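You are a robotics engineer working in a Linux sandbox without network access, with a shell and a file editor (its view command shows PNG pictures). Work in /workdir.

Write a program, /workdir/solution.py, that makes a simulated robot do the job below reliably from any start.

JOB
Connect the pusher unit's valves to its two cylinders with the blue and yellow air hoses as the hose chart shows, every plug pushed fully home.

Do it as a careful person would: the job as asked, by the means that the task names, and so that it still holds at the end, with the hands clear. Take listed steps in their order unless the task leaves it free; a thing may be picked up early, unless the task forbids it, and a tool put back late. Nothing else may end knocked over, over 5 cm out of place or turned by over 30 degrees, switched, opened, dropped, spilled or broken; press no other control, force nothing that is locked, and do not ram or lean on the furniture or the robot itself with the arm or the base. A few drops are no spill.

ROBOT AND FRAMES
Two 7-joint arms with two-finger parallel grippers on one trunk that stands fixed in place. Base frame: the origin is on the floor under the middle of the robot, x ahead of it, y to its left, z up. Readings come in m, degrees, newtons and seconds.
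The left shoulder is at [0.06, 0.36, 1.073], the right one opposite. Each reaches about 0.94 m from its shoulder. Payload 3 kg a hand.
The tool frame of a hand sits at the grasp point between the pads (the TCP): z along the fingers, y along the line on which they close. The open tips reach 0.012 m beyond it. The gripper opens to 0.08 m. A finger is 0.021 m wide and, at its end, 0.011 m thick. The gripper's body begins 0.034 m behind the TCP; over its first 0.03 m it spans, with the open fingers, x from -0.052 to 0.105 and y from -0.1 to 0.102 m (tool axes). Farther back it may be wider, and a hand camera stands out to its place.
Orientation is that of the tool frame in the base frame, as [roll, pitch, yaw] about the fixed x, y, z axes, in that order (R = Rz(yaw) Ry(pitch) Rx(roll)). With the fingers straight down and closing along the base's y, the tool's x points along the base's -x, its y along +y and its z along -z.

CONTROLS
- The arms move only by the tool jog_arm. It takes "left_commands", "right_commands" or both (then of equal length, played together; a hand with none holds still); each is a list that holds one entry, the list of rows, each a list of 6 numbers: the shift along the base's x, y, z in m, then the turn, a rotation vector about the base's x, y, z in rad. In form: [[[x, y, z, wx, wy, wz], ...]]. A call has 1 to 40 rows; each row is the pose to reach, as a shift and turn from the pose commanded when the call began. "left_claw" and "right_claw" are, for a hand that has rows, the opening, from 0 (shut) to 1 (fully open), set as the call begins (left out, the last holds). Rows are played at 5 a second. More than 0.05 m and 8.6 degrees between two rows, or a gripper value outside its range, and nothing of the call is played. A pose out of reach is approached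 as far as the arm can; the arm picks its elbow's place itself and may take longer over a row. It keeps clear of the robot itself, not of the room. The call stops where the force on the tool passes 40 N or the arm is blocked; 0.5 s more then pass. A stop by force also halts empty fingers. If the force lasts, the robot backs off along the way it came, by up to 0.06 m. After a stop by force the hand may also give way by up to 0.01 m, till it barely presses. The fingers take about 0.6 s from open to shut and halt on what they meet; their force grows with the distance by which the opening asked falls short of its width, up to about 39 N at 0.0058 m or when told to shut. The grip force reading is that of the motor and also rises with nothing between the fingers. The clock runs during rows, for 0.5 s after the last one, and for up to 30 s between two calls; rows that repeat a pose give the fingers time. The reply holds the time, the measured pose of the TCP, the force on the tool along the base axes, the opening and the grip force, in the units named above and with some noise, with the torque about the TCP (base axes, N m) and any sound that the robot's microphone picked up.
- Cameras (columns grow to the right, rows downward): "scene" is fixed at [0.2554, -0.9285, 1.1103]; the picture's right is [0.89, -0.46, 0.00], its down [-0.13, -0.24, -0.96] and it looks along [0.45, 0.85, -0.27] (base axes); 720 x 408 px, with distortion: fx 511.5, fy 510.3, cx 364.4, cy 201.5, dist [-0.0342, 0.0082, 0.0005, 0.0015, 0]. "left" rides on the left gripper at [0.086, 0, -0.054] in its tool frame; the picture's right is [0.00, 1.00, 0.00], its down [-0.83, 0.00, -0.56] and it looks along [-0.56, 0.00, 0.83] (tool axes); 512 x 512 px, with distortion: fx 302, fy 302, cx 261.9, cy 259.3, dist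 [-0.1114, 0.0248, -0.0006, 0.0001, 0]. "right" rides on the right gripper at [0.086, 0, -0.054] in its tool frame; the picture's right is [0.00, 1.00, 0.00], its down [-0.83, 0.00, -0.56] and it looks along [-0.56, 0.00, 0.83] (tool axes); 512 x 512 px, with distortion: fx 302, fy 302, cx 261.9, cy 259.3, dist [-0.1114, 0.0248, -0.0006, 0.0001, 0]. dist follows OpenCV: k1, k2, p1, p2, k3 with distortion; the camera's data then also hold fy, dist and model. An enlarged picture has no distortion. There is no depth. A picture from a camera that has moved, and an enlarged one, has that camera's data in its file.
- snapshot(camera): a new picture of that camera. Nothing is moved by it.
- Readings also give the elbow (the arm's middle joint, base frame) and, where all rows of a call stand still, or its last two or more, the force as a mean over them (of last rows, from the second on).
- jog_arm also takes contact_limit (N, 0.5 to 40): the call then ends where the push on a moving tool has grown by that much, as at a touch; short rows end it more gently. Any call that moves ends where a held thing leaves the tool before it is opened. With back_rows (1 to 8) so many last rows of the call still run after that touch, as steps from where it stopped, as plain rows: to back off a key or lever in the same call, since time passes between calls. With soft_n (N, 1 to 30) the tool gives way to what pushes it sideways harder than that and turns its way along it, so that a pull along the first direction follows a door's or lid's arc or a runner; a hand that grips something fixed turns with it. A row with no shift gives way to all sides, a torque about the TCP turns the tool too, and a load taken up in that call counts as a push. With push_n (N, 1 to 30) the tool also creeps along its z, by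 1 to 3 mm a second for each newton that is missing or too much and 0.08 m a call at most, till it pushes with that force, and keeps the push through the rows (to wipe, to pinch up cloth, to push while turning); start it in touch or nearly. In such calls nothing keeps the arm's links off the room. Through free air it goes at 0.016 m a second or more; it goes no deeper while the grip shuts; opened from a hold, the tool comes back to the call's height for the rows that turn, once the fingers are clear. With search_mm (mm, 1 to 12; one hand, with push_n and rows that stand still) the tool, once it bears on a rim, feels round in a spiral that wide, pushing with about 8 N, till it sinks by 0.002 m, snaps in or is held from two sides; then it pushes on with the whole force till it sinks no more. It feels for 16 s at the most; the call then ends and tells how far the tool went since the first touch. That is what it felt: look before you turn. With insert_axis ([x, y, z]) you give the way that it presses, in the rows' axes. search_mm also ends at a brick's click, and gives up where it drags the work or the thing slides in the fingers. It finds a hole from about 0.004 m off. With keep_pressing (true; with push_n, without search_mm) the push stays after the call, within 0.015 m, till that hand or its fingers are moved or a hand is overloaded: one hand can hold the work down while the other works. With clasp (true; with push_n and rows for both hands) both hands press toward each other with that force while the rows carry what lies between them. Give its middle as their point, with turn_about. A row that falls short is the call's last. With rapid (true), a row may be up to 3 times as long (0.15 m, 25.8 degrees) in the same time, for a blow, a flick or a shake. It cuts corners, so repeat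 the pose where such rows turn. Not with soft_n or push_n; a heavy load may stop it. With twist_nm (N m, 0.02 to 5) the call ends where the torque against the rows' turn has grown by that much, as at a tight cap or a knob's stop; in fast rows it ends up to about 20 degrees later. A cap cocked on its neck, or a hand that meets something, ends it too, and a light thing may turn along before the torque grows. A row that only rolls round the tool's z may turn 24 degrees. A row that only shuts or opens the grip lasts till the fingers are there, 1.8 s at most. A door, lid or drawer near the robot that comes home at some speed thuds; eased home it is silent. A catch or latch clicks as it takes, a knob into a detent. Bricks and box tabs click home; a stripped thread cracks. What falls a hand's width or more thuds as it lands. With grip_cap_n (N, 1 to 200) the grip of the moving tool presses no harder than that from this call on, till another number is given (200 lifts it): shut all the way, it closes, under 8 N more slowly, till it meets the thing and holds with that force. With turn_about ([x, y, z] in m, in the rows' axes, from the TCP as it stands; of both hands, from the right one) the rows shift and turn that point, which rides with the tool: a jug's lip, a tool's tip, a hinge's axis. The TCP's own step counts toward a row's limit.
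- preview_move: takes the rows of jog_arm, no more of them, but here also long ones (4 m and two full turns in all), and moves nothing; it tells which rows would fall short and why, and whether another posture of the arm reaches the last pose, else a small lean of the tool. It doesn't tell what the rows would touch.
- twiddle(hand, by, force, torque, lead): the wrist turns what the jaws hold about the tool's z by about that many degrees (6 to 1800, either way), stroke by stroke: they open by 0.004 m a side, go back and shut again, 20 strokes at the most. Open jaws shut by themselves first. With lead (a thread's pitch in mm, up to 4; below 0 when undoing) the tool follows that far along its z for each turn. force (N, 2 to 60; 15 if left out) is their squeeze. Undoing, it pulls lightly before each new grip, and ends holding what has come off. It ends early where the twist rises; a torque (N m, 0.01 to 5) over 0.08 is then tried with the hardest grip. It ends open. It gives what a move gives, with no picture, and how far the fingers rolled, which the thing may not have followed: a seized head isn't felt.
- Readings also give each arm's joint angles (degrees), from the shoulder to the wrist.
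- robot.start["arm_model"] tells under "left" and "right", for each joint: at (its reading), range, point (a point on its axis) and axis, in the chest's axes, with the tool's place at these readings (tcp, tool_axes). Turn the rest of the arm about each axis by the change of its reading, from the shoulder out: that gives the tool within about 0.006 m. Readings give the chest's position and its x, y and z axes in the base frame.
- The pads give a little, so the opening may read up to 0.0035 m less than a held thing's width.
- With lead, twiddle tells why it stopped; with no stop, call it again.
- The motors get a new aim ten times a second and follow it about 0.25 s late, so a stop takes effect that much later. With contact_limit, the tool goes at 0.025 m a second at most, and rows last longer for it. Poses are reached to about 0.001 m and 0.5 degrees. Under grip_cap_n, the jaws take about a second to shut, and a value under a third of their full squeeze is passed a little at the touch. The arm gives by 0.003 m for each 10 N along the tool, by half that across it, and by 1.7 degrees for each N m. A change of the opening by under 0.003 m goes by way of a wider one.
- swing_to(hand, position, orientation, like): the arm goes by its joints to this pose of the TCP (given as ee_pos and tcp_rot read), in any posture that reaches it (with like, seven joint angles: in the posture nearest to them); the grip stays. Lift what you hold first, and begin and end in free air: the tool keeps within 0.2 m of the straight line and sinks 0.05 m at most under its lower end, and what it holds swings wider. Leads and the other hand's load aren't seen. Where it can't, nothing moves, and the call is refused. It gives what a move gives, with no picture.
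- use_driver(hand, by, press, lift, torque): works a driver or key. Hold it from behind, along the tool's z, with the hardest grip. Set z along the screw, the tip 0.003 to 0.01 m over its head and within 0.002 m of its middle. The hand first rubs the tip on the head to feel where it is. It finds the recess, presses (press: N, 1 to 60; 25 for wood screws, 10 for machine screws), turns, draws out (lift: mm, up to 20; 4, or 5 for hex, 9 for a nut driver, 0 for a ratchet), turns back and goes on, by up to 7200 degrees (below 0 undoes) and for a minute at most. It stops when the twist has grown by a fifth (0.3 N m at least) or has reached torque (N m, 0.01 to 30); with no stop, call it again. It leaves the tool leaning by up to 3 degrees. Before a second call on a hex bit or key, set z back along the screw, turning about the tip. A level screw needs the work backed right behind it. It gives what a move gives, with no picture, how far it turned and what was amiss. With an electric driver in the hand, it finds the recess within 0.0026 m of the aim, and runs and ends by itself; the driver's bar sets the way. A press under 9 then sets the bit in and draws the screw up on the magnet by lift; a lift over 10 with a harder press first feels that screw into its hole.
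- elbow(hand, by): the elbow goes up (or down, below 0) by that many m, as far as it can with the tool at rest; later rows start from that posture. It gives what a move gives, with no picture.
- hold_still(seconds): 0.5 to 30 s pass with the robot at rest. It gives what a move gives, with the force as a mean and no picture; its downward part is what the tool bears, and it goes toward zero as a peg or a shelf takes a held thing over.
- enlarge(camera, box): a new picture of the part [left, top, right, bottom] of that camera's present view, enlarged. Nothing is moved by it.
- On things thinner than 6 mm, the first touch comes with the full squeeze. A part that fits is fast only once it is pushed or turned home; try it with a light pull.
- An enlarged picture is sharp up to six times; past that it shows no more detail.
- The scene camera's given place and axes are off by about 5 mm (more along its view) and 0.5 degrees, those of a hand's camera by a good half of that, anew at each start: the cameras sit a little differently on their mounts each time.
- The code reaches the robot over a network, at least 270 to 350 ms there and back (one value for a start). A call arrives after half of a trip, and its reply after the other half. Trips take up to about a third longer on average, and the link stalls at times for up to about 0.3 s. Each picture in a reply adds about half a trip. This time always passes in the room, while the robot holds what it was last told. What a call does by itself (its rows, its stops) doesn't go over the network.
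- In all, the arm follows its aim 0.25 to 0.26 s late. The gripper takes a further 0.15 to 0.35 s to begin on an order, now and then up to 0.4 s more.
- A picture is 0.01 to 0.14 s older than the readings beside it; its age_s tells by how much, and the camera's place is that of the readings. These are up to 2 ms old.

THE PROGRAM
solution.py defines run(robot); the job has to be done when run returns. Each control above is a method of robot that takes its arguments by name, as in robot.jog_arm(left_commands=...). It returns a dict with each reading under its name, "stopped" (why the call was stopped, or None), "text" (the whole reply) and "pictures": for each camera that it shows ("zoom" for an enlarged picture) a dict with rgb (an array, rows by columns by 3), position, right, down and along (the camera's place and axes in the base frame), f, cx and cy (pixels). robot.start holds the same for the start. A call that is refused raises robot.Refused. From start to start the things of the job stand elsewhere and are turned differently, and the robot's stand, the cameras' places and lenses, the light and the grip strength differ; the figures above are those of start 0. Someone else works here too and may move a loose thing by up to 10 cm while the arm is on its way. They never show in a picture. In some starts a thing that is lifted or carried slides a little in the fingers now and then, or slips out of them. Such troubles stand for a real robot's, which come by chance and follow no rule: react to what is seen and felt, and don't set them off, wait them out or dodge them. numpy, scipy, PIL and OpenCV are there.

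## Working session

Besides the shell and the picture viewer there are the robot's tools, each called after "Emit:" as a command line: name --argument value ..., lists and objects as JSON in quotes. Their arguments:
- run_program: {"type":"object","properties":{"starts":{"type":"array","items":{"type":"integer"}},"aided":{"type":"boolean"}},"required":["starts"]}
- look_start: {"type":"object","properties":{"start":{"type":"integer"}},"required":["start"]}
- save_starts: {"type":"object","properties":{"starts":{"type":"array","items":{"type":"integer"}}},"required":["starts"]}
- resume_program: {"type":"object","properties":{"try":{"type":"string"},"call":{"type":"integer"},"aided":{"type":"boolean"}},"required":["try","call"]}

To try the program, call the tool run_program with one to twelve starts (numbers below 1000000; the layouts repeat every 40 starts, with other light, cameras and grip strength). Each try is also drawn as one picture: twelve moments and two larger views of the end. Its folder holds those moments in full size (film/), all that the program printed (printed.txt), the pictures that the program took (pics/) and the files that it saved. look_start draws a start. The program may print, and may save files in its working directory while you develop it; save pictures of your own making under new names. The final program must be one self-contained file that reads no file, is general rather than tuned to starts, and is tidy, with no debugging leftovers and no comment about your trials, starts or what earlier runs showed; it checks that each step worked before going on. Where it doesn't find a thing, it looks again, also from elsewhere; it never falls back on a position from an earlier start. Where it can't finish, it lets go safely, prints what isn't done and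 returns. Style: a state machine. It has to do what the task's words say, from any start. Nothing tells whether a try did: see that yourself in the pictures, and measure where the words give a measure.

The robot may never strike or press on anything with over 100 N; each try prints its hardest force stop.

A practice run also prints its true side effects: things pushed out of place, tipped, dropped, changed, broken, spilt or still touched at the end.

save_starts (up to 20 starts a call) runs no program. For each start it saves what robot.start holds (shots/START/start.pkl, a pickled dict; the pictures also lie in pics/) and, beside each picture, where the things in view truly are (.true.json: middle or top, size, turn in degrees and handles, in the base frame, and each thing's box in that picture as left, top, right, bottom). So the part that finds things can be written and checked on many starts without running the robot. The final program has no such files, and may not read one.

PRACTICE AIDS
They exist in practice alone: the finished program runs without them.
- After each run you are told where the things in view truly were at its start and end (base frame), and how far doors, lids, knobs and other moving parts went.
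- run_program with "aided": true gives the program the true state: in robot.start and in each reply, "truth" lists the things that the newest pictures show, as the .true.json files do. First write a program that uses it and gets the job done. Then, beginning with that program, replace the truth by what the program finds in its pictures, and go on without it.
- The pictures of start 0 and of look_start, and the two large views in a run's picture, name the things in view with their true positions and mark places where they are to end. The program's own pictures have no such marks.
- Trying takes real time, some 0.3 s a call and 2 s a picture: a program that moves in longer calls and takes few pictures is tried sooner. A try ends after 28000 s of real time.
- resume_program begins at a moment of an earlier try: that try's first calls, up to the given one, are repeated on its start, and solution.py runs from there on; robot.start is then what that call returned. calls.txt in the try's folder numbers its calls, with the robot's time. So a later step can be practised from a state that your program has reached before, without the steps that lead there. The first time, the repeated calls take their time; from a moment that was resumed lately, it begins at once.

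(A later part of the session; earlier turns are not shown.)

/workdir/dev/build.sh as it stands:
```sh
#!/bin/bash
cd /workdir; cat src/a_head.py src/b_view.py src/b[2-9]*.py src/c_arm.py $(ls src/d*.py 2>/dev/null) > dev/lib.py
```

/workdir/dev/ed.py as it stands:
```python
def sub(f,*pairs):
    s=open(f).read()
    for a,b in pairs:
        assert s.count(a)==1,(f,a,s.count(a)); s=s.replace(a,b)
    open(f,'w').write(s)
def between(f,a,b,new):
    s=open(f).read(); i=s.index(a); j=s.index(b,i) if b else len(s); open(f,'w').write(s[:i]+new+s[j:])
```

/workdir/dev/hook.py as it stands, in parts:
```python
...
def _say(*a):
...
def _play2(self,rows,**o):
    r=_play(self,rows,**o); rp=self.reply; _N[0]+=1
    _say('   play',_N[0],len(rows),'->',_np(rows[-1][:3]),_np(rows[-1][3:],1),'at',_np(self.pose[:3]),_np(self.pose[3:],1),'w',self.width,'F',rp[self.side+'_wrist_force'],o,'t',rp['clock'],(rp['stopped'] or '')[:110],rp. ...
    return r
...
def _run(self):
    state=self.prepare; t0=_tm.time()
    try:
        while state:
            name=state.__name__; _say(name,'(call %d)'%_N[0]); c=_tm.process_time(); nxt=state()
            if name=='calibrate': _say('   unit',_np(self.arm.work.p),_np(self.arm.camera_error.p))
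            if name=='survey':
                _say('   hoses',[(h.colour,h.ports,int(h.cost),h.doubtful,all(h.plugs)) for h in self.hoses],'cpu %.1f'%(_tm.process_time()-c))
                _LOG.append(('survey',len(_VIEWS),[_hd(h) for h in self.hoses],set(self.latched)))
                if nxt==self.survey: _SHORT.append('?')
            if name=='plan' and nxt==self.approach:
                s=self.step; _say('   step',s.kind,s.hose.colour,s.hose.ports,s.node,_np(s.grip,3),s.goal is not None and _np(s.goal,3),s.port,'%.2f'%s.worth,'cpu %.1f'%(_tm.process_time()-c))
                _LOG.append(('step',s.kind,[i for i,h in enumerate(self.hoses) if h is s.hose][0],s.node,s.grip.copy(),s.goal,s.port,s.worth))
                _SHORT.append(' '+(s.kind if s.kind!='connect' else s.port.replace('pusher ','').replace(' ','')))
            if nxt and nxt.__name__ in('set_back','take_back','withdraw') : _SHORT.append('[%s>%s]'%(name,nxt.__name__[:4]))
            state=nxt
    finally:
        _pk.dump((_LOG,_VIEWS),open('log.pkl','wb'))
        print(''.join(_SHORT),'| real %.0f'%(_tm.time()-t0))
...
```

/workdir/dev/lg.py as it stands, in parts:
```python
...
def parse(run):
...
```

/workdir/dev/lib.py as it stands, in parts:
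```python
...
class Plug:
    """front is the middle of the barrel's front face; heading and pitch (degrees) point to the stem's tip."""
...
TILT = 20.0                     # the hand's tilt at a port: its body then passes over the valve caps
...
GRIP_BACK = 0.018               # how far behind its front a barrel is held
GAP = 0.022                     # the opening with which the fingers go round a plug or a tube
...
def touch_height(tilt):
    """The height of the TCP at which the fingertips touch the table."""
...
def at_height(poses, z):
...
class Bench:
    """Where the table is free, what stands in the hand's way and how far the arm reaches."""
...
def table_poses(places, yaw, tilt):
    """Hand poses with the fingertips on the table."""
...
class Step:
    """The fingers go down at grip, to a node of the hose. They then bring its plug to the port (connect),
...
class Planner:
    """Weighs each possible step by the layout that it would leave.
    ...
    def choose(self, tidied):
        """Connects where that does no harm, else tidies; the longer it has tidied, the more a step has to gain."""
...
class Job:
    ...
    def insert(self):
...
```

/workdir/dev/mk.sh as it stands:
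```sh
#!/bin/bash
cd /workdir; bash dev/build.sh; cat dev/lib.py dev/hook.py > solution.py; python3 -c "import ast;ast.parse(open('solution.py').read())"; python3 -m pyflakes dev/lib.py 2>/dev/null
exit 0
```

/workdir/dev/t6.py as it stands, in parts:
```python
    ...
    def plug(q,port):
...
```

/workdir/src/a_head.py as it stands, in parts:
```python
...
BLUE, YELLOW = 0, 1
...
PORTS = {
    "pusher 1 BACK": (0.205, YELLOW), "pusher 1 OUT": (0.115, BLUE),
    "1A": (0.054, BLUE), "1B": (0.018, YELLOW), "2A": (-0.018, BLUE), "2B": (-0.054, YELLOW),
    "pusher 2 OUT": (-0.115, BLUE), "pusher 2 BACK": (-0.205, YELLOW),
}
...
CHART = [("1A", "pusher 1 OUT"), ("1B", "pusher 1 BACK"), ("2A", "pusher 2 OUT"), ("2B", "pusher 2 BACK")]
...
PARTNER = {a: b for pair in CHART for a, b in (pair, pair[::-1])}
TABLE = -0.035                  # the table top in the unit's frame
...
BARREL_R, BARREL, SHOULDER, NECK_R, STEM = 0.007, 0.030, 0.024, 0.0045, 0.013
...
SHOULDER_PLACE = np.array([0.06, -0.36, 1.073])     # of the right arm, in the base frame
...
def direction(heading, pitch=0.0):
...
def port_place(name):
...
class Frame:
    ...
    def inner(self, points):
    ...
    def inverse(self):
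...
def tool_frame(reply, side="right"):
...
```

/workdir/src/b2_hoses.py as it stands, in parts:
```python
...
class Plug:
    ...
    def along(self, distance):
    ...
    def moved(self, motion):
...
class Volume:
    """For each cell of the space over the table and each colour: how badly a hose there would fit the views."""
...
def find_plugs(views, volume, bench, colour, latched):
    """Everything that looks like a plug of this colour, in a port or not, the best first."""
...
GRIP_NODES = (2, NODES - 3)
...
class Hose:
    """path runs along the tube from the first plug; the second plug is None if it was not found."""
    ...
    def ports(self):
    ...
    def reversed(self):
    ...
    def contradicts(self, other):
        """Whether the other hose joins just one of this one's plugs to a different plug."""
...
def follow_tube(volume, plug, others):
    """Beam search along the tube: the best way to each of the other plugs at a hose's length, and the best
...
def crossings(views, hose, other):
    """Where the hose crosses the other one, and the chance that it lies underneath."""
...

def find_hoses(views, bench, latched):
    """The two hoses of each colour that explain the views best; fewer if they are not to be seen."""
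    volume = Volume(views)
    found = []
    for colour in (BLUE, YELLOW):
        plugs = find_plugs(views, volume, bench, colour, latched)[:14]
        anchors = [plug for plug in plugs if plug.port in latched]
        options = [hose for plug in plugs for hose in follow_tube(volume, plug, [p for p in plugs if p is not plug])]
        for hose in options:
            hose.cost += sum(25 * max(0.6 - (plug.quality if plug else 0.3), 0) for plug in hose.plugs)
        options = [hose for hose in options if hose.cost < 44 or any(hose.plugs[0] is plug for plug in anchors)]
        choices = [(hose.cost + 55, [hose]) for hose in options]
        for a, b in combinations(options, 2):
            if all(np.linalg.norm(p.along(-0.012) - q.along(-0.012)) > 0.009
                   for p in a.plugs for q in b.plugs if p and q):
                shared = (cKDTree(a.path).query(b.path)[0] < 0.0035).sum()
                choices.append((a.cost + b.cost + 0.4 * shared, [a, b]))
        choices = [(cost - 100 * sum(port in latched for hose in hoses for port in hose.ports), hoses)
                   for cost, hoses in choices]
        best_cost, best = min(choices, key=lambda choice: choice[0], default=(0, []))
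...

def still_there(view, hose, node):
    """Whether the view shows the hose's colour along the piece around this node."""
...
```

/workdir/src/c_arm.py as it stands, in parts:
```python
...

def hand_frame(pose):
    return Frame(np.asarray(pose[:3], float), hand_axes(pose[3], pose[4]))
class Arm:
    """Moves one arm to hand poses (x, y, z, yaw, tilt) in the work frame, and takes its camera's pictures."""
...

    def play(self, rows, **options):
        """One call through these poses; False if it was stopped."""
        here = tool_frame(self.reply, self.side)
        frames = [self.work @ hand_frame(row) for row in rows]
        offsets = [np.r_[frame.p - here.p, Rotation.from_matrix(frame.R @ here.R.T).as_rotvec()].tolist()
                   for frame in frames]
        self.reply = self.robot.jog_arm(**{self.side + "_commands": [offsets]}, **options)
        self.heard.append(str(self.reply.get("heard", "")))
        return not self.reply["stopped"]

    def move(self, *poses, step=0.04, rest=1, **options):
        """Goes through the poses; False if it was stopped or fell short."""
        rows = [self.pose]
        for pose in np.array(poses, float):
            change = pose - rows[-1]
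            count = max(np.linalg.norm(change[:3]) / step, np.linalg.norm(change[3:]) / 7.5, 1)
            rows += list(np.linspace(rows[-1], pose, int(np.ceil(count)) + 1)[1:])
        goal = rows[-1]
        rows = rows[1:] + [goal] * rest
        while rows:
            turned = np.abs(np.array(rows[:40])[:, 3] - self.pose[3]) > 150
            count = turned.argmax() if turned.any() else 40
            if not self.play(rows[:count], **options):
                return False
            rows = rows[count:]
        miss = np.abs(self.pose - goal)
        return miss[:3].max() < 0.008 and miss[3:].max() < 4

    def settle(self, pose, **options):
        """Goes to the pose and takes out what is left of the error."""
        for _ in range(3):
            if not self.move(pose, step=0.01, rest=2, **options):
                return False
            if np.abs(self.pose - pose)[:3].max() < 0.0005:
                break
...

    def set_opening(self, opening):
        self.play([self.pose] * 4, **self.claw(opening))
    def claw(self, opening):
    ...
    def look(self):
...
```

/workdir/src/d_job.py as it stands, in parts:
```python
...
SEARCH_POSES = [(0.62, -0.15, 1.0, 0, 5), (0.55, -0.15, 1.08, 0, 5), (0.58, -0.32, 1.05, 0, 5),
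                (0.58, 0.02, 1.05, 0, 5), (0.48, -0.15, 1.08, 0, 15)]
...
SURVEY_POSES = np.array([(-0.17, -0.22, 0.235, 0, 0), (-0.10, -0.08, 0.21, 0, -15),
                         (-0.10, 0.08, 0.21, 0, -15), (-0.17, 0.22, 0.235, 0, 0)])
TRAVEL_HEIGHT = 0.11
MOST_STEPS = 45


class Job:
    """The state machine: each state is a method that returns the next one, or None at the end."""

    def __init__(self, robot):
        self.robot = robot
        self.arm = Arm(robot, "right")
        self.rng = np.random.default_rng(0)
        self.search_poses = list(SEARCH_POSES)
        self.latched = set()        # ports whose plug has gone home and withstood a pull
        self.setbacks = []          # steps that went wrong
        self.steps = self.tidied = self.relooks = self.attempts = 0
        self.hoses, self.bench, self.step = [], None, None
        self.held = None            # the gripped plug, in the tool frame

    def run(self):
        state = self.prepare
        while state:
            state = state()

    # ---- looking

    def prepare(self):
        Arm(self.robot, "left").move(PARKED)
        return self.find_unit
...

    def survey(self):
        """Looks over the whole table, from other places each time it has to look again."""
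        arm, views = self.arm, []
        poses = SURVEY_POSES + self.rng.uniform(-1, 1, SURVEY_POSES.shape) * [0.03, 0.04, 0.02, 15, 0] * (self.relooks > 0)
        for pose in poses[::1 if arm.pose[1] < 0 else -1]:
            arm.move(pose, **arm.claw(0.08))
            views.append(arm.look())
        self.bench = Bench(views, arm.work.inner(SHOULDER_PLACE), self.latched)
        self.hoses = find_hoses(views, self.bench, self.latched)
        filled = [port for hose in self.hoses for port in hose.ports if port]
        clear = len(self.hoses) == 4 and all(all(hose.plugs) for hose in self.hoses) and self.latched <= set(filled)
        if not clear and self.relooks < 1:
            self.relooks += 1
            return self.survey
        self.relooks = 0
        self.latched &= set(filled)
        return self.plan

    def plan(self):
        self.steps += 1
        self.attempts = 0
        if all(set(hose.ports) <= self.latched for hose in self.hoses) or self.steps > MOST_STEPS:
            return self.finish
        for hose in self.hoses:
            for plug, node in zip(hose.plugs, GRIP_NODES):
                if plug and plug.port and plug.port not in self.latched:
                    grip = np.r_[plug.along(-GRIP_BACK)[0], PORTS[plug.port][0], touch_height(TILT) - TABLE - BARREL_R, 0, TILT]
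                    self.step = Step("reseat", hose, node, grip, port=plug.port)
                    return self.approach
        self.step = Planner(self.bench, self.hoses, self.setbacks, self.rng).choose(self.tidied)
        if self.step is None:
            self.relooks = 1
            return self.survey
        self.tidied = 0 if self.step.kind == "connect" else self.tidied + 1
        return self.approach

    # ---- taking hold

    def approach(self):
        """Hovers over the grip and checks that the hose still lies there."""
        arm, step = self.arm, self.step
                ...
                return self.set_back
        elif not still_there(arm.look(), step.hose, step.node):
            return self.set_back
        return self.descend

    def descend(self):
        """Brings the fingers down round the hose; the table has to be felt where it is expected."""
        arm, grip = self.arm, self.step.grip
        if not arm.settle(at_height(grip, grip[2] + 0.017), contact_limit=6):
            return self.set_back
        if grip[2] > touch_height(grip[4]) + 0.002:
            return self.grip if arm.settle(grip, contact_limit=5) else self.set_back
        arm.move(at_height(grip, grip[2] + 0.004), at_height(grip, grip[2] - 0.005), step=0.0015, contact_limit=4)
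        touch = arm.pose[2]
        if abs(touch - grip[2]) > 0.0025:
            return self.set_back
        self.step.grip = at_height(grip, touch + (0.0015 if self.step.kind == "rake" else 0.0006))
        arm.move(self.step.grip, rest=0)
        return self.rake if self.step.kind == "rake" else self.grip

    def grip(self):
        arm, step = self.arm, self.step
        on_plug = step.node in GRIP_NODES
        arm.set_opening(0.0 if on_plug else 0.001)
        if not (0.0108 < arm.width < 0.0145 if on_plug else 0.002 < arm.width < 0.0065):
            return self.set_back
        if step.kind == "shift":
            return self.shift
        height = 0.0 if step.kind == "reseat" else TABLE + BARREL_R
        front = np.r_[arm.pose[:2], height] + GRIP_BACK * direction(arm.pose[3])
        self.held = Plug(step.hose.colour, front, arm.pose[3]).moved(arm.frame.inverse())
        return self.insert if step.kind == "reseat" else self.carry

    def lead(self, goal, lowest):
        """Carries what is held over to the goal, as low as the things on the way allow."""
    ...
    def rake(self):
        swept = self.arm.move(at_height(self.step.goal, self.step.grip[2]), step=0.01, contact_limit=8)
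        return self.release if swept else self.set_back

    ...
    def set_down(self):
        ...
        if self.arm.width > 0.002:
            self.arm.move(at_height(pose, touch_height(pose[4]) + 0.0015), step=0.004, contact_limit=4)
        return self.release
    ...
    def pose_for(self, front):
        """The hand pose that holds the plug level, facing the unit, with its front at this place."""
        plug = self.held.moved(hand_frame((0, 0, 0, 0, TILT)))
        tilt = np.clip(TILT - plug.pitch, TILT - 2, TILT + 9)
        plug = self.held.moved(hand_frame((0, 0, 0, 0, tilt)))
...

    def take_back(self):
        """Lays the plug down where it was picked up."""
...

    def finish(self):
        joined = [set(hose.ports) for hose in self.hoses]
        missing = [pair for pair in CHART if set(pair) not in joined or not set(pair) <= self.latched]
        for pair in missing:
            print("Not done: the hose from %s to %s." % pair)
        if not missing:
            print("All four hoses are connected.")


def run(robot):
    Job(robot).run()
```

```bash
cd /workdir && grep -n -B12 -A40 "play 486 " runs/012_start3/log.txt | cut -c1-215 | grep -v "view\|0.235\|0.21\] " | head -50; sed -n 455,466p runs/012_start8/calls.txt; sed -n 478,488p runs/012_start3/calls.txt
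```

```text
710-grip (call 478)
711-   play 479 4 -> [-0.1974, 0.3118, -0.0203] [93.4, 19.8] at [-0.1975, 0.3119, -0.0202] [93.4, 20.0] w 0.0126 F [1.6, -0.4, 2.7] {'right_claw': 0.0} t 1295.7  
712-carry (call 479)
713-   play 480 20 -> [-0.073, 0.115, 0.035] [0.0, 20.0] at [-0.0712, 0.1146, 0.0365] [-0.2, 19.9] w 0.0126 F [-0.2, -0.1, 0.6] {'contact_limit': 10} t 1308.0  
714-inspect (call 480)
715-   play 481 5 -> [-0.04, 0.115, 0.0198] [0.0, 20.0] at [-0.0428, 0.1141, 0.0176] [-0.1, 19.8] w 0.0126 F [-1.0, 0.4, 0.9] {'contact_limit': 8} t 1310.4  
717-   held: d [-0.0, 1.5, -0.0] tip [-0.0, 1.5, -0.4] dp -1.7 q 0.54
718-insert (call 482)
719-   play 483 4 -> [-0.0352, 0.1135, 0.0073] [0.0, 21.7] at [-0.0346, 0.1147, 0.0085] [0.1, 21.8] w 0.0126 F [-0.7, -0.7, -2.4] {'contact_limit': 5} t 1313.3  
720-   play 484 3 -> [-0.0352, 0.1135, 0.0073] [0.0, 21.7] at [-0.0345, 0.114, 0.0076] [0.1, 22.0] w 0.0126 F [-0.1, 0.4, -0.1] {'contact_limit': 5} t 1314.7  
721-   play 485 3 -> [-0.0352, 0.1135, 0.0073] [0.0, 21.7] at [-0.0355, 0.1131, 0.007] [-0.2, 21.3] w 0.0126 F [-0.7, 0.0, 0.4] {'contact_limit': 5} t 1316.1  
722:   play 486 23 -> [-0.0092, 0.1135, 0.0073] [0.0, 21.7] at [-0.0253, 0.1148, 0.0074] [-0.1, 21.1] w 0.0126 F [-1.8, 2.6, 1.6] {'contact_limit': 17} t 1319.7 stopped in row 14 (right hand): the force on the tool 
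723-withdraw (call 486)
724-   play 487 9 -> [-0.04, 0.1148, 0.0074] [-0.1, 21.1] at [-0.0256, 0.1147, 0.0072] [-0.1, 21.5] w 0.0126 F [-1.3, 0.2, 0.9] {'contact_limit': 8} t 1321.2 stopped in row 3 (right hand): the force on the tool chan
725-set_back (call 487)
726-release (call 487)
727-   play 488 4 -> [-0.0256, 0.1147, 0.0072] [-0.1, 21.5] at [-0.0265, 0.1143, 0.0062] [-0.1, 21.5] w 0.0225 F [0.2, 0.4, -0.1] {'right_claw': 0.27499999999999997} t 1322.8  
728-   play 489 8 -> [-0.0265, 0.1143, 0.11] [-0.1, 21.5] at [-0.0272, 0.1125, 0.1118] [-0.1, 21.5] w 0.0225 F [-0.3, 0.3, -0.6] {} t 1325.2  
729-survey (call 489)
738-   hoses [(0, (None, None), 6, False, True), (0, ('pusher 1 OUT', '1A'), 14, True, True), (1, (None, None), 7, False, True), (1, (None, None), 14, False, True)] cpu 12.3
739-plan (call 497)
740-   step reseat 0 ('pusher 1 OUT', '1A') 2 [-0.014, 0.115, 0.008, 0.0, 20.0] False pusher 1 OUT 0.00 cpu 0.0
741-approach (call 497)
742-   play 498 10 -> [-0.014, 0.115, 0.11] [0.0, 20.0] at [-0.0129, 0.1189, 0.1146] [-0.4, 20.2] w 0.0225 F [-0.1, 0.4, 0.8] {'right_claw': 0.27499999999999997} t 1350.0  
743-   play 499 5 -> [-0.014, 0.115, 0.0579] [0.0, 20.0] at [-0.0126, 0.114, 0.0547] [0.3, 20.2] w 0.0225 F [0.0, -0.6, -0.2] {} t 1351.8  
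745-descend (call 500)
746-   play 501 5 -> [-0.014, 0.115, 0.0249] [0.0, 20.0] at [-0.0141, 0.1139, 0.0258] [-0.3, 20.0] w 0.0225 F [0.1, 0.6, 1.5] {'contact_limit': 6} t 1354.7  
747-   play 502 3 -> [-0.014, 0.115, 0.0249] [0.0, 20.0] at [-0.0126, 0.1147, 0.0246] [0.1, 19.9] w 0.0225 F [-0.3, -0.6, 0.5] {'contact_limit': 6} t 1356.1  
748-   play 503 3 -> [-0.014, 0.115, 0.0249] [0.0, 20.0] at [-0.0145, 0.1147, 0.0241] [0.1, 19.7] w 0.0225 F [-0.7, -0.1, -0.6] {'contact_limit': 6} t 1357.5  
749-   play 504 4 -> [-0.014, 0.115, 0.0079] [0.0, 20.0] at [-0.0141, 0.1152, 0.0089] [0.1, 20.1] w 0.0225 F [-0.3, -0.2, 0.9] {'contact_limit': 5} t 1359.4  
750-   play 505 3 -> [-0.014, 0.115, 0.0079] [0.0, 20.0] at [-0.014, 0.1147, 0.0077] [0.1, 20.3] w 0.0225 F [-0.5, 1.0, -0.5] {'contact_limit': 5} t 1360.8  
751-grip (call 505)
752-   play 506 4 -> [-0.014, 0.1147, 0.0077] [0.1, 20.3] at [-0.014, 0.1148, 0.0078] [0.1, 20.3] w 0.0127 F [0.0, 0.5, 0.6] {'right_claw': 0.0} t 1362.4  
753-insert (call 506)
754-   play 507 6 -> [-0.009, 0.115, 0.0078] [0.0, 20.3] at [-0.0122, 0.1151, 0.0078] [-0.5, 19.8] w 0.0127 F [-9.5, -0.7, 1.9] {'contact_limit': 17} t 1364.4  
755-test_hold (call 507)
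756-   play 508 9 -> [-0.0202, 0.1151, 0.0078] [-0.5, 19.8] at [-0.0121, 0.1149, 0.0078] [-0.4, 20.1] w 0.0127 F [-0.5, -0.4, -0.4] {'contact_limit': 6} t 1366.5 stopped in row 6 (right hand): the force on the tool 
757-release (call 508)
758-   play 509 4 -> [-0.0121, 0.1149, 0.0078] [-0.4, 20.1] at [-0.0121, 0.115, 0.0077] [-0.4, 20.3] w 0.0219 F [1.1, -1.4, -0.1] {'right_claw': 0.27499999999999997} t 1368.0  
759-   play 510 8 -> [-0.0121, 0.115, 0.11] [-0.4, 20.3] at [-0.0132, 0.1136, 0.1101] [-0.4, 20.2] w 0.0219 F [0.7, 0.2, -0.3] {} t 1370.5  
760-survey (call 510)
455 1228.5 s jog_arm
456 1230.5 s jog_arm
457 1242.0 s jog_arm
458 1244.5 s jog_arm
459 1244.8 s enlarge
460 1247.4 s jog_arm
461 1248.8 s jog_arm
462 1250.3 s jog_arm
463 1254.5 s jog_arm
464 1256.0 s jog_arm
465 1257.7 s jog_arm
466 1260.1 s jog_arm
478 1294.1 s jog_arm
479 1295.7 s jog_arm
480 1308.0 s jog_arm
481 1310.4 s jog_arm
482 1310.8 s enlarge
483 1313.3 s jog_arm
484 1314.7 s jog_arm
485 1316.1 s jog_arm
486 1319.7 s jog_arm
487 1321.2 s jog_arm
488 1322.8 s jog_arm
```

```bash
cd /workdir && cat > dev/ins2.py <<'E'
import sys,glob,re; sys.path.insert(0,'dev'); from lg import parse
import numpy as np
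ys=np.array([.205,.115,.054,.018,-.018,-.054,-.115,-.205]); R=[]
for run in sys.argv[1:]:
    P=parse(run); h=None
    for i,e in enumerate(P):
        if 'text' in e and e['text'].startswith('held'): h=[float(x) for x in re.findall(r'-?\d+\.\d+',e['text'])]
        if e['st']=='insert' and 'goal' in e and '17' in e['opt'] and h:
            n=P[i+1]; 
            if 'goal' not in n: continue
            py=ys[np.abs(ys-e['goal'][1]).argmin()]
            R.append((h[1],1000*(e['goal'][1]-py),1000*(n['at'][1]-py)+n['F'][1]/6.7,1000*(n['at'][2]-e['goal'][2])+n['F'][2]/3.3,h[2],h[6],'snap' in e['rest']))
            print(run[-7:],'y %.3f'%py,' '.join('%5.1f'%v for v in R[-1]))
R=np.array(R); print(R.mean(0).round(2),R.std(0).round(2)); print(np.corrcoef(R[:,:6].T).round(2))
E
python3 dev/ins2.py runs/012_*
```

```text
start10 y -0.054  -0.1   0.1   0.8   0.1  -0.4  -0.6   1.0
start11 y -0.205  -0.5   0.5   0.7   0.2  -3.0  -2.5   1.0
start11 y -0.054  -0.5   0.5   0.8  -0.1  -1.0  -0.4   1.0
start11 y 0.054  -1.1   1.1   1.1   0.3  -0.7   0.5   1.0
start11 y 0.115  -0.6   0.5   0.8  -0.5  -0.6  -3.5   0.0
start11 y 0.115  -0.6   0.0   1.0   0.3  -0.6  -3.5   1.0
_start3 y 0.054   1.3  -1.3  -0.2  -0.2   0.2  -2.1   1.0
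_start3 y 0.115   1.5  -1.5  -0.3   0.2  -0.0  -1.7   0.0
_start3 y 0.115   1.5   0.0  -0.2  -0.1  -0.0  -1.7   0.0
_start4 y 0.205  -1.0   1.0   0.8   0.9  -0.2  -1.7   1.0
_start6 y -0.054   0.8  -0.7  -0.8   0.7  -0.2   0.4   1.0
_start6 y -0.205   1.2  -1.2  -0.3   0.7  -0.4  -2.1   1.0
_start6 y -0.018   0.7  -0.7  -0.2   0.0  -1.2  -0.6   1.0
_start6 y 0.018   0.8  -0.8  -0.6   0.3  -0.6  -0.9   1.0
_start6 y 0.205   0.8  -0.8  -0.3   0.4  -0.9  -1.1   1.0
_start6 y -0.115   0.7  -0.6  -0.7   0.3  -0.1   1.8   1.0
_start6 y 0.054   0.5  -0.5  -0.5   0.2  -0.7  -2.1   1.0
_start6 y 0.115   0.6  -0.5  -0.5   0.0  -1.1  -0.2   1.0
_start7 y 0.018   0.5  -0.5   0.3   0.6  -0.1   0.0   1.0
_start7 y 0.205   0.6  -0.6   0.3   0.2   0.6  -1.4   1.0
_start7 y -0.018   1.0  -1.1  -0.2   0.1   0.2   1.9   1.0
_start7 y -0.115   0.7  -0.7  -0.2   0.1   0.3   2.8   1.0
_start7 y -0.054   0.8  -0.8  -0.1   0.6  -0.4   0.0   1.0
_start7 y -0.205   0.7  -0.7   0.3  -0.0  -0.9   0.0   1.0
_start7 y 0.054   0.9  -0.9  -0.1   0.1  -0.6  -1.4   1.0
_start7 y 0.115   0.9  -0.9  -0.0   0.4  -0.3  -0.2   1.0
_start8 y 0.018  -0.6   0.6   1.1   0.2  -1.2   0.4   1.0
_start8 y 0.205  -0.4   0.4   0.8   0.1  -0.0   0.0   1.0
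_start8 y -0.054  -0.4   0.4   0.5   0.2  -0.9   0.4   1.0
_start8 y -0.205  -0.8   0.7   0.9  -0.1  -0.9   0.0   1.0
_start8 y -0.018   0.0   0.0   1.1   0.5  -0.1   0.0   1.0
_start8 y -0.115  -0.6   0.6   0.9   0.3   0.6   6.0   0.0
_start8 y 0.054  -0.4   0.4   1.1  -0.4  -1.4   0.4   1.0
_start8 y 0.115  -0.2   0.2   1.0  -0.3  -0.2  -1.9   1.0
_start9 y -0.205   0.0   0.0   0.3  -0.0   0.9  -1.5   1.0
[ 0.25 -0.22  0.27  0.18 -0.45 -0.47  0.89] [0.74 0.69 0.61 0.3  0.7  1.77 0.32]
[[ 1.   -0.93 -0.85  0.1   0.29 -0.07]
 [-0.93  1.    0.82 -0.15 -0.26  0.08]
 [-0.85  0.82  1.   -0.22 -0.18  0.  ]
 [ 0.1  -0.15 -0.22  1.    0.14  0.18]
 [ 0.29 -0.26 -0.18  0.14  1.    0.27]
 [-0.07  0.08  0.    0.18  0.27  1.  ]]
```

```bash
cd /workdir && cat > dev/exp.py <<'E'
import numpy as np
def run(robot):
    p0=np.array(robot.start['right_ee_pos'])
    def show(tag,r): print(tag,np.round(1000*(np.array(r['right_ee_pos'])-p0),1),r['right_tcp_rot'],r['right_wrist_force'],r['right_width'],r['clock'],r.get('heard',''),(r['stopped'] or '')[:200]); return r
    def line(d,n): return [[[d*(k+1)/n,0,0,0,0,0] for k in range(n)]]
    show('start',robot.start)
    MODE
E
python3 - <<'E'
s=open('/workdir/dev/exp.py').read()
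open('/workdir/solution.py','w').write(s.replace('MODE','''show('17',robot.jog_arm(right_commands=line(0.026,22),contact_limit=17))
    r=show('26',robot.jog_arm(right_commands=line(0.010,10),contact_limit=26))
    show('pull',robot.jog_arm(right_commands=line(-0.008,8),contact_limit=6))'''))
E
```

```text
(no output)
```

Emit:
resume_program --try "012_start8" --call 462

```text
start 8: the program ran to its end; ended at 1257 s after 3 calls; force stops 0; side effects: none; picture: runs/014_start8/film.png
truly, at the start (base frame, m): blue air hose middle [0.588, -0.161, 0.743]; blue hose plug middle [0.592, 0.031, 0.747], turned 179.0 degrees; blue hose plug middle [0.586, -0.353, 0.747], turned -1.0 degrees; yellow air hose middle [0.739, -0.278, 0.743]; yellow hose plug middle [0.788, -0.093, 0.747], turned 160.0 degrees; yellow hose plug middle [0.725, -0.468, 0.747], turned 1.0 degrees; blue air hose middle [0.648, -0.247, 0.743]; blue hose plug middle [0.674, -0.057, 0.747], turned 172.0 degrees; blue hose plug middle [0.623, -0.437, 0.747], turned -8.0 degrees; yellow air hose middle [0.742, -0.115, 0.745]; yellow hose plug middle [0.734, 0.075, 0.747], turned -4.0 degrees; yellow hose plug middle [0.787, -0.3, 0.747], turned -150.0 degrees; guide pillar middle [0.7, 0.225, 0.784], turned 0.0 degrees
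truly, at the end (base frame, m): blue air hose middle [0.6, -0.095, 0.744]; blue hose plug middle [0.596, 0.097, 0.747], turned -1.0 degrees; blue hose plug middle [0.61, -0.286, 0.747], turned -172.0 degrees; yellow air hose middle [0.638, -0.514, 0.743]; yellow hose plug middle [0.558, -0.356, 0.747], turned -171.0 degrees; yellow hose plug middle [0.796, -0.592, 0.747], turned 84.0 degrees; blue air hose middle [0.635, -0.333, 0.743]; blue hose plug middle [0.648, -0.141, 0.747], turned -5.0 degrees; blue hose plug middle [0.628, -0.524, 0.748], turned 171.0 degrees; yellow air hose middle [0.684, -0.148, 0.743]; yellow hose plug middle [0.687, 0.043, 0.747], turned -3.0 degrees; yellow hose plug middle [0.701, -0.339, 0.747], turned -166.0 degrees; bronze filter middle [0.755, -0.62, 0.757], turned 0.0 degrees; bronze filter middle [0.705, -0.62, 0.757], turned 0.0 degrees
start [0. 0. 0.] [-179.5, 17.1, 179.8] [-0.2, 1.1, 0.0] 0.0001 1246.2  
17 [20.2  1.   0.9] [-179.5, 16.6, 179.9] [-1.5, 0.5, 0.5] 0.0001 1251.6  stopped in row 22 (right hand): the force on the tool changed by as much as was asked; the commanded pose now lies on the row's line, as far along as the tool got
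26 [20.4 -0.1  0.9] [-179.8, 16.5, -179.9] [-3.9, 0.3, 1.0] 0.0001 1254.2  stopped in row 9 (right hand): the force on the tool changed by as much as was asked; the commanded pose now lies on the row's line, as far along as the tool got
pull [13.2  0.6  0.6] [-179.8, 16.6, -179.9] [-0.1, -0.8, -0.3] 0.0001 1256.6
```

```bash
cd /workdir && cat > /tmp/e.py <<'E'
import sys; sys.path.insert(0,'dev')
from ed import *
between('src/c_arm.py','    def play(','    def settle(','''    def play(self, rows, **options):
        """One call through these poses; False if it was stopped or refused."""
        here = tool_frame(self.reply, self.side)
        frames = [self.work @ hand_frame(row) for row in rows]
        offsets = np.array([np.r_[frame.p - here.p, Rotation.from_matrix(frame.R @ here.R.T).as_rotvec()]
                            for frame in frames])
        parts = int(max(np.linalg.norm(offsets[0, :3]) / 0.045, np.degrees(np.linalg.norm(offsets[0, 3:])) / 8)) + 1
        offsets = np.r_[np.linspace(0, offsets[0], parts + 1)[1:-1], offsets]
        try:
            self.reply = self.robot.jog_arm(**{self.side + "_commands": [offsets.tolist()]}, **options)
        except self.robot.Refused:
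            return False
        self.heard.append(str(self.reply.get("heard", "")))
        return not self.reply["stopped"]

    def move(self, *poses, step=0.04, rest=1, **options):
        """Goes through the poses; False if it was stopped or fell short."""
        rows = [self.pose]
        for pose in np.array(poses, float):
            change = pose - rows[-1]
            count = max(np.linalg.norm(change[:3]) / step, np.linalg.norm(change[3:]) / 7.5, 1)
            rows += list(np.linspace(rows[-1], pose, int(np.ceil(count)) + 1)[1:])
        goal = rows[-1]
        rows = rows[1:] + [goal] * rest
        while rows:
            turned = np.abs(np.array(rows[:MOST_ROWS])[:, 3] - rows[0][3]) > 140
            count = turned.argmax() if turned.any() else MOST_ROWS
            if not self.play(rows[:count], **options):
                return False
            rows = rows[count:]
        miss = np.abs(self.pose - goal)
        return miss[:3].max() < 0.008 and miss[3:].max() < 4

''')
sub('src/c_arm.py',('''def hand_frame(pose):''','''MOST_ROWS = 34                  # of one call, leaving a few for a hand that has to straighten up first


def hand_frame(pose):'''))

between('src/b2_hoses.py','def find_hoses(','def still_there(','''def ways_from(volume, plug, plugs, latched):
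    """The hoses that may start at this plug. A finished one can only lead to the partner port."""
    finished = [other for other in plugs if other.port in latched and PARTNER[other.port] in latched]
    if not any(plug is other for other in finished):
        return follow_tube(volume, plug, [other for other in plugs
                                          if not any(other is taken for taken in finished + [plug])])
    partners = [other for other in finished if other.port == PARTNER[plug.port]]
    *traced, loose = follow_tube(volume, plug, partners)
    return traced or [Hose((plug, partners[0]), loose.path, 45.0, doubtful=True) if partners else loose]


def find_hoses(views, bench, latched):
    """The two hoses of each colour that explain the views best; fewer if they are not to be seen."""
    volume = Volume(views)
    found = []
    for colour in (BLUE, YELLOW):
        plugs = find_plugs(views, volume, bench, colour, latched)[:14]
        options = [hose for plug in plugs for hose in ways_from(volume, plug, plugs, latched)]
        for hose in options:
            hose.cost += sum(25 * max(0.6 - (plug.quality if plug else 0.3), 0) for plug in hose.plugs)
        options = [hose for hose in options if hose.cost < 44 or hose.ports[0] in latched]
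        choices = [(hose.cost + 55, [hose]) for hose in options]
        for a, b in combinations(options, 2):
            if all(np.linalg.norm(p.along(-0.012) - q.along(-0.012)) > 0.009
                   for p in a.plugs for q in b.plugs if p and q):
                shared = (cKDTree(a.path).query(b.path)[0] < 0.0035).sum()
                choices.append((a.cost + b.cost + 0.4 * shared, [a, b]))
        choices = [(cost - 100 * sum(port in latched for hose in hoses for port in hose.ports), hoses)
                   for cost, hoses in choices]
        best_cost, best = min(choices, key=lambda choice: choice[0], default=(0, []))
        for hose in best:
            hose.doubtful |= any(hose.contradicts(other) for cost, hoses in choices if cost < best_cost + 7
                                 for other in hoses)
        found += [hose.reversed() if hose.ports[1] and not hose.ports[0] else hose for hose in best]
    for hose in found:
        hose.burdens = [crossing for other in found if other is not hose for crossing in crossings(views, hose, other)]
    return found


''')

between('src/d_job.py','TRAVEL_HEIGHT = ','    def run(self):','''TRAVEL_HEIGHT = 0.11
MOST_STEPS = 60
MOST_ATTEMPTS = 4               # at one port before the plug is let go


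def port_grip(port):
    """The hand's pose for gripping a plug that sticks in this port."""
    return np.array([-0.024, PORTS[port][0], touch_height(TILT) - TABLE - BARREL_R, 0, TILT])


class Job:
    """The state machine: each state is a method that returns the next one, or None at the end."""

    def __init__(self, robot):
        self.robot = robot
        self.arm = Arm(robot, "right")
        self.rng = np.random.default_rng(0)
        self.search_poses = list(SEARCH_POSES)
        self.table_error = None     # how much higher the table was felt than it is taken to be
        self.latched = set()        # ports whose plug has gone home and withstood a pull
        self.silent = set()         # those of them at which no snap was heard
        self.setbacks = []          # steps that went wrong
        self.steps = self.tidied = self.relooks = self.attempts = 0
        self.hoses, self.bench, self.step = [], None, None
        self.held = None            # the gripped plug, in the tool frame

''')
between('src/d_job.py','    def survey(self):','    # ---- taking hold','''    def survey(self):
        """Looks over the whole table, from other places each time it has to look again."""
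        arm, views = self.arm, []
        scatter = self.rng.uniform(-1, 1, SURVEY_POSES.shape) * [0.03, 0.04, 0.02, 15, 0]
        for pose in (SURVEY_POSES + scatter * (self.relooks > 0))[::1 if arm.pose[1] < 0 else -1]:
            arm.move(pose, **arm.claw(0.08))
            views.append(arm.look())
        self.bench = Bench(views, arm.work.inner(SHOULDER_PLACE), self.latched)
        self.hoses = find_hoses(views, self.bench, self.latched)
        filled = {port for hose in self.hoses for port in hose.ports}
        whole = len(self.hoses) == len(CHART) and self.latched <= filled
        traced = all(all(hose.plugs) and not (hose.doubtful and all(hose.ports)) for hose in self.hoses)
        if self.relooks < (3 if not whole else 1 if not traced else 0):
            self.relooks += 1
            return self.survey
        self.relooks = 0
        self.latched &= filled
        return self.plan

    def plan(self):
        self.steps += 1
        self.attempts = 0
        if all(set(hose.ports) <= self.latched for hose in self.hoses) or self.steps > MOST_STEPS:
            return self.finish
        for hose in self.hoses:
            for port, node in zip(hose.ports, GRIP_NODES):
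                if port and port not in self.latched:
                    self.step = Step("reseat", hose, node, port_grip(port), port=port)
                    return self.approach
        self.step = Planner(self.bench, self.hoses, self.latched, self.setbacks, self.rng).choose(self.tidied)
        if self.step is None:
            self.relooks = 1
            return self.survey
        self.tidied = 0 if self.step.kind == "connect" else self.tidied + 1
        return self.approach

''')
between('src/d_job.py','        elif not still_there','    def grip(self):','''        elif not still_there(arm.look(), step.hose, step.node):
            return self.set_back
        if not arm.settle(at_height(step.grip, step.grip[2] + 0.017), contact_limit=6):
            return self.set_back
        if step.grip[2] > touch_height(step.grip[4]) + 0.002:
            return self.grip if arm.settle(step.grip, contact_limit=5) else self.set_back
        return self.feel_table if self.table_error is None else self.descend

    def feel_table(self):
        """Lowers the fingers till they touch the table, which has to be about where it is expected."""
        arm, grip = self.arm, self.step.grip
        heights = grip[2] + np.linspace(0.005, -0.005, 16)
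        arm.move(*(at_height(grip, z) for z in heights), step=0.003, contact_limit=4)
        error = arm.pose[2] - grip[2]
        if abs(error) > 0.0022:
            return self.set_back
        self.table_error = error
        return self.descend

    def descend(self):
        """Brings the fingers down round the hose, to just above the table."""
        arm, step = self.arm, self.step
        step.grip[2] += self.table_error + (0.0016 if step.kind == "rake" else 0.0008)
        heights = [z for z in step.grip[2] + np.linspace(0.004, 0.001, 4) if z < arm.pose[2]]
        arm.move(*(at_height(step.grip, z) for z in heights), step.grip, step=0.002, contact_limit=4)
        if arm.pose[2] > step.grip[2] + 0.0018:
            return self.set_back
        return self.rake if step.kind == "rake" else self.grip

''')
sub('src/d_job.py',('''        """Hovers over the grip and checks that the hose still lies there."""''','''        """Hovers over the grip, checks that the hose still lies there and comes down close to it."""'''),
('return self.insert if step.kind == "reseat" else self.carry','return self.push if step.kind == "reseat" else self.carry'),
('''        swept = self.arm.move(at_height(self.step.goal, self.step.grip[2]), step=0.01, contact_limit=8)
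''','''        goal = at_height(self.step.goal, self.step.goal[2] + self.table_error + 0.0016)
        swept = self.arm.move(goal, step=0.01, contact_limit=8)
'''),
('self.arm.move(at_height(pose, touch_height(pose[4]) + 0.0015), step=0.004, contact_limit=4)',
 '''low = touch_height(pose[4]) + (self.table_error or 0) + 0.002
            self.arm.move(at_height(pose, low + 0.003), at_height(pose, low + 0.0015), at_height(pose, low),
                          step=0.004, contact_limit=4)'''),
('np.clip(TILT - plug.pitch, TILT - 2, TILT + 9)','np.clip(TILT - plug.pitch, TILT - 5, TILT + 9)'),
)
between('src/d_job.py','        return self.insert\n\n    def insert(self):','    def take_back(self):','''        return self.line_up

    def line_up(self):
        self.attempts += 1
        before_port = self.pose_for(port_place(self.step.port) - [STEM + 0.004, 0, 0])
        return self.push if self.arm.settle(before_port, contact_limit=5) else self.withdraw

    def push(self):
        """Pushes the plug in till it snaps; harder, if it has come near home without that."""
        arm = self.arm
        arm.heard.clear()
        for force in (17, 26):
            arm.move(self.pose_for(port_place(self.step.port) + [0.009, 0, 0]), step=0.0012, contact_limit=force)
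            if arm.heard_of("snap") or self.held.moved(arm.frame).front[0] < -0.009:
                break
        return self.test_hold

    def test_hold(self):
        """A plug that is home has snapped in and withstands a light pull."""
        arm, port = self.arm, self.step.port
        home = arm.pose
        arm.move(home - [0.008, 0, 0, 0, 0], step=0.001, contact_limit=6)
        if arm.width < 0.0108:
            return self.set_back
        if not arm.reply["stopped"] or home[0] - arm.pose[0] > 0.003:
            return self.withdraw
        if not arm.heard_of("snap"):
            if self.attempts < MOST_ATTEMPTS:
                return self.regrip
            self.silent.add(port)
        self.latched.add(port)
        return self.release

    def regrip(self):
        """Takes a new hold of a plug that sticks short of home, so that the fingers don't cant it."""
        arm, step = self.arm, self.step
        self.attempts += 1
        step.kind, step.grip = "reseat", port_grip(step.port)
        arm.set_opening(GAP)
        return self.grip if arm.settle(step.grip, contact_limit=5) else self.set_back

    def withdraw(self):
        """Draws a plug that has not gone home back from its port."""
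        arm, step = self.arm, self.step
        if not arm.move(np.r_[-0.022 - GRIP_BACK, arm.pose[1:]], step=0.002, contact_limit=8):
            return self.set_back
        if step.kind == "reseat":
            step.kind, step.grip = "connect", table_poses(np.array([-0.1, arm.pose[1]]), 0.0, TILT)
        return self.inspect if self.attempts < MOST_ATTEMPTS else self.take_back

''')
between('src/d_job.py','    def finish(self):','def run(robot):','''    def finish(self):
        hoses = {frozenset(hose.ports): hose for hose in self.hoses if set(hose.ports) <= self.latched}
        for valve, cylinder in CHART:
            hose = hoses.get(frozenset((valve, cylinder)))
            if hose is None:
                print(f"Not done: the hose from {valve} to {cylinder}.")
            elif hose.doubtful or self.silent & {valve, cylinder}:
                print(f"Plugged in, but not confirmed: the hose from {valve} to {cylinder}.")
            else:
                print(f"Done: {valve} to {cylinder}.")


''')
sub('src/c_arm.py',('''    def set_opening(''','''    def heard_of(self, sound):
        return any(sound in heard for heard in self.heard)

    def set_opening('''))
sub('dev/hook.py',("in('set_back','take_back','withdraw')","in('set_back','take_back','withdraw','regrip')"))
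E
python3 /tmp/e.py && bash dev/mk.sh && sed -n '/def grip/,/def line_up/p' src/d_job.py
```

```text
    def grip(self):
        arm, step = self.arm, self.step
        on_plug = step.node in GRIP_NODES
        arm.set_opening(0.0 if on_plug else 0.001)
        if not (0.0108 < arm.width < 0.0145 if on_plug else 0.002 < arm.width < 0.0065):
            return self.set_back
        if step.kind == "shift":
            return self.shift
        height = 0.0 if step.kind == "reseat" else TABLE + BARREL_R
        front = np.r_[arm.pose[:2], height] + GRIP_BACK * direction(arm.pose[3])
        self.held = Plug(step.hose.colour, front, arm.pose[3]).moved(arm.frame.inverse())
        return self.push if step.kind == "reseat" else self.carry

    def lead(self, goal, lowest):
        """Carries what is held over to the goal, as low as the things on the way allow."""
        start = self.arm.pose
        for z in np.arange(lowest, 0.075, 0.005):
            way = np.linspace(at_height(start, z), at_height(goal, z), 30)
            if self.bench.hand_margin(way).min() > 0:
                break
        return self.arm.move(way[0], way[-1], step=0.015, rest=0, contact_limit=10)

    # ---- tidying

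    def rake(self):
        goal = at_height(self.step.goal, self.step.goal[2] + self.table_error + 0.0016)
        swept = self.arm.move(goal, step=0.01, contact_limit=8)
        return self.release if swept else self.set_back

    def shift(self):
        if not self.lead(self.step.goal, TABLE + 0.035):
            self.setbacks.append(self.step)
        return self.set_down

    def set_down(self):
        """Lowers what is held till it meets the table or whatever lies there."""
        pose = self.arm.pose
        if self.arm.width > 0.002:
            low = touch_height(pose[4]) + (self.table_error or 0) + 0.002
            self.arm.move(at_height(pose, low + 0.003), at_height(pose, low + 0.0015), at_height(pose, low),
                          step=0.004, contact_limit=4)
        return self.release

    # ---- connecting

    def pose_for(self, front):
        """The hand pose that holds the plug level, facing the unit, with its front at this place."""
        plug = self.held.moved(hand_frame((0, 0, 0, 0, TILT)))
        tilt = np.clip(TILT - plug.pitch, TILT - 5, TILT + 9)
        plug = self.held.moved(hand_frame((0, 0, 0, 0, tilt)))
        return np.r_[front - plug.along(STEM) + [STEM, 0, 0], 0, tilt]

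    def carry(self):
        lined_up = self.pose_for(port_place(self.step.port) - [STANDOFF, 0, 0])
        return self.inspect if self.lead(lined_up, 0.035) else self.take_back

    def inspect(self):
        """Looks how the plug sits between the fingers now."""
        arm = self.arm
        if not arm.move(self.pose_for(port_place(self.step.port) + [-0.022, 0, 0.012]), step=0.01, contact_limit=8):
            return self.take_back
        expected = self.held.moved(arm.frame)
        view = arm.look_at(expected.along(-0.014), 0.02, hide_hand=False)
        plug = fit_held_plug(view, expected)
        self.held = plug.moved(arm.frame.inverse())
        standard = self.held.moved(hand_frame((0, 0, 0, 0, TILT)))
        if plug.quality < 0.35 or not -12 < standard.pitch < 6 or standard.front[0] < 0.0145 or arm.width < 0.0108:
            return self.take_back
        return self.line_up

    def line_up(self):
```

```bash
cd /workdir && cat > /tmp/e.py <<'E'
import sys; sys.path.insert(0,'dev')
from ed import *
between('src/d_job.py','    def push(self):','    def test_hold(self):','''    def push(self):
        """Pushes the plug in till it snaps. It feels for the hole if the stem bears on the rim, and it pushes
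        harder if the plug comes near home without a snap."""
        arm = self.arm
        goal = self.pose_for(port_place(self.step.port) + [0.009, 0, 0])
        arm.heard.clear()
        arm.move(goal, step=0.0012, contact_limit=17)
        if not arm.heard_of("snap") and self.held.moved(arm.frame).front[0] < -0.009:
            arm.play([arm.pose] * 2, push_n=15, search_mm=4, insert_axis=arm.work.R[:, 0].tolist())
        if not arm.heard_of("snap") and self.held.moved(arm.frame).front[0] > -0.009:
            arm.move(np.r_[goal[0], arm.pose[1:]], step=0.001, contact_limit=26)
        return self.test_hold

''')
E
python3 /tmp/e.py; cat >> dev/hook.py <<'E'

INJECT=True
if INJECT:
    _insp=Job.inspect; _K=[0]
    def _inspect(self):
        nxt=_insp(self)
        if nxt==self.line_up and self.attempts==0:
            k=_K[0]; _K[0]+=1
            dy,dz,dp=[(3,0,0),(0,0,0),(-1.7,0,0),(0,2.8,0),(0,0,6),(0,-1.7,0),(0,0,-6),(-2.5,-2.5,0)][k%8]
            self.held=Plug(self.held.colour,self.held.front,self.held.heading,self.held.pitch).moved(self.arm.frame)
            p=self.held; tip=p.along(STEM)+[0,dy/1000,dz/1000]; p.pitch+=dp; p.front=tip-STEM*direction(p.heading,p.pitch)
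            self.held=p.moved(self.arm.frame.inverse()); _say('   inject',dy,dz,dp)
        return nxt
    _inspect.__name__='inspect'; Job.inspect=_inspect
E
sed -i 's/\[:110\],rp.get/[:(400 if "search_mm" in o else 40)],rp["text"][-400:].replace("\\n"," ") if "search_mm" in o else "",rp.get/' dev/hook.py; bash dev/mk.sh; python3 -c "import solution"; sed -n 9,12p dev/hook.py
```

```text
def _play2(self,rows,**o):
    r=_play(self,rows,**o); rp=self.reply; _N[0]+=1
    _say('   play',_N[0],len(rows),'->',_np(rows[-1][:3]),_np(rows[-1][3:],1),'at',_np(self.pose[:3]),_np(self.pose[3:],1),'w',self.width,'F',rp[self.side+'_wrist_force'],o,'t',rp['clock'],(rp['stopped'] or '')[:(400 if "search_mm" in o else 40)],rp["text"][-400:].replace("\n"," ") if "search_mm" in o else "",rp.get('heard',''))
    return r
```

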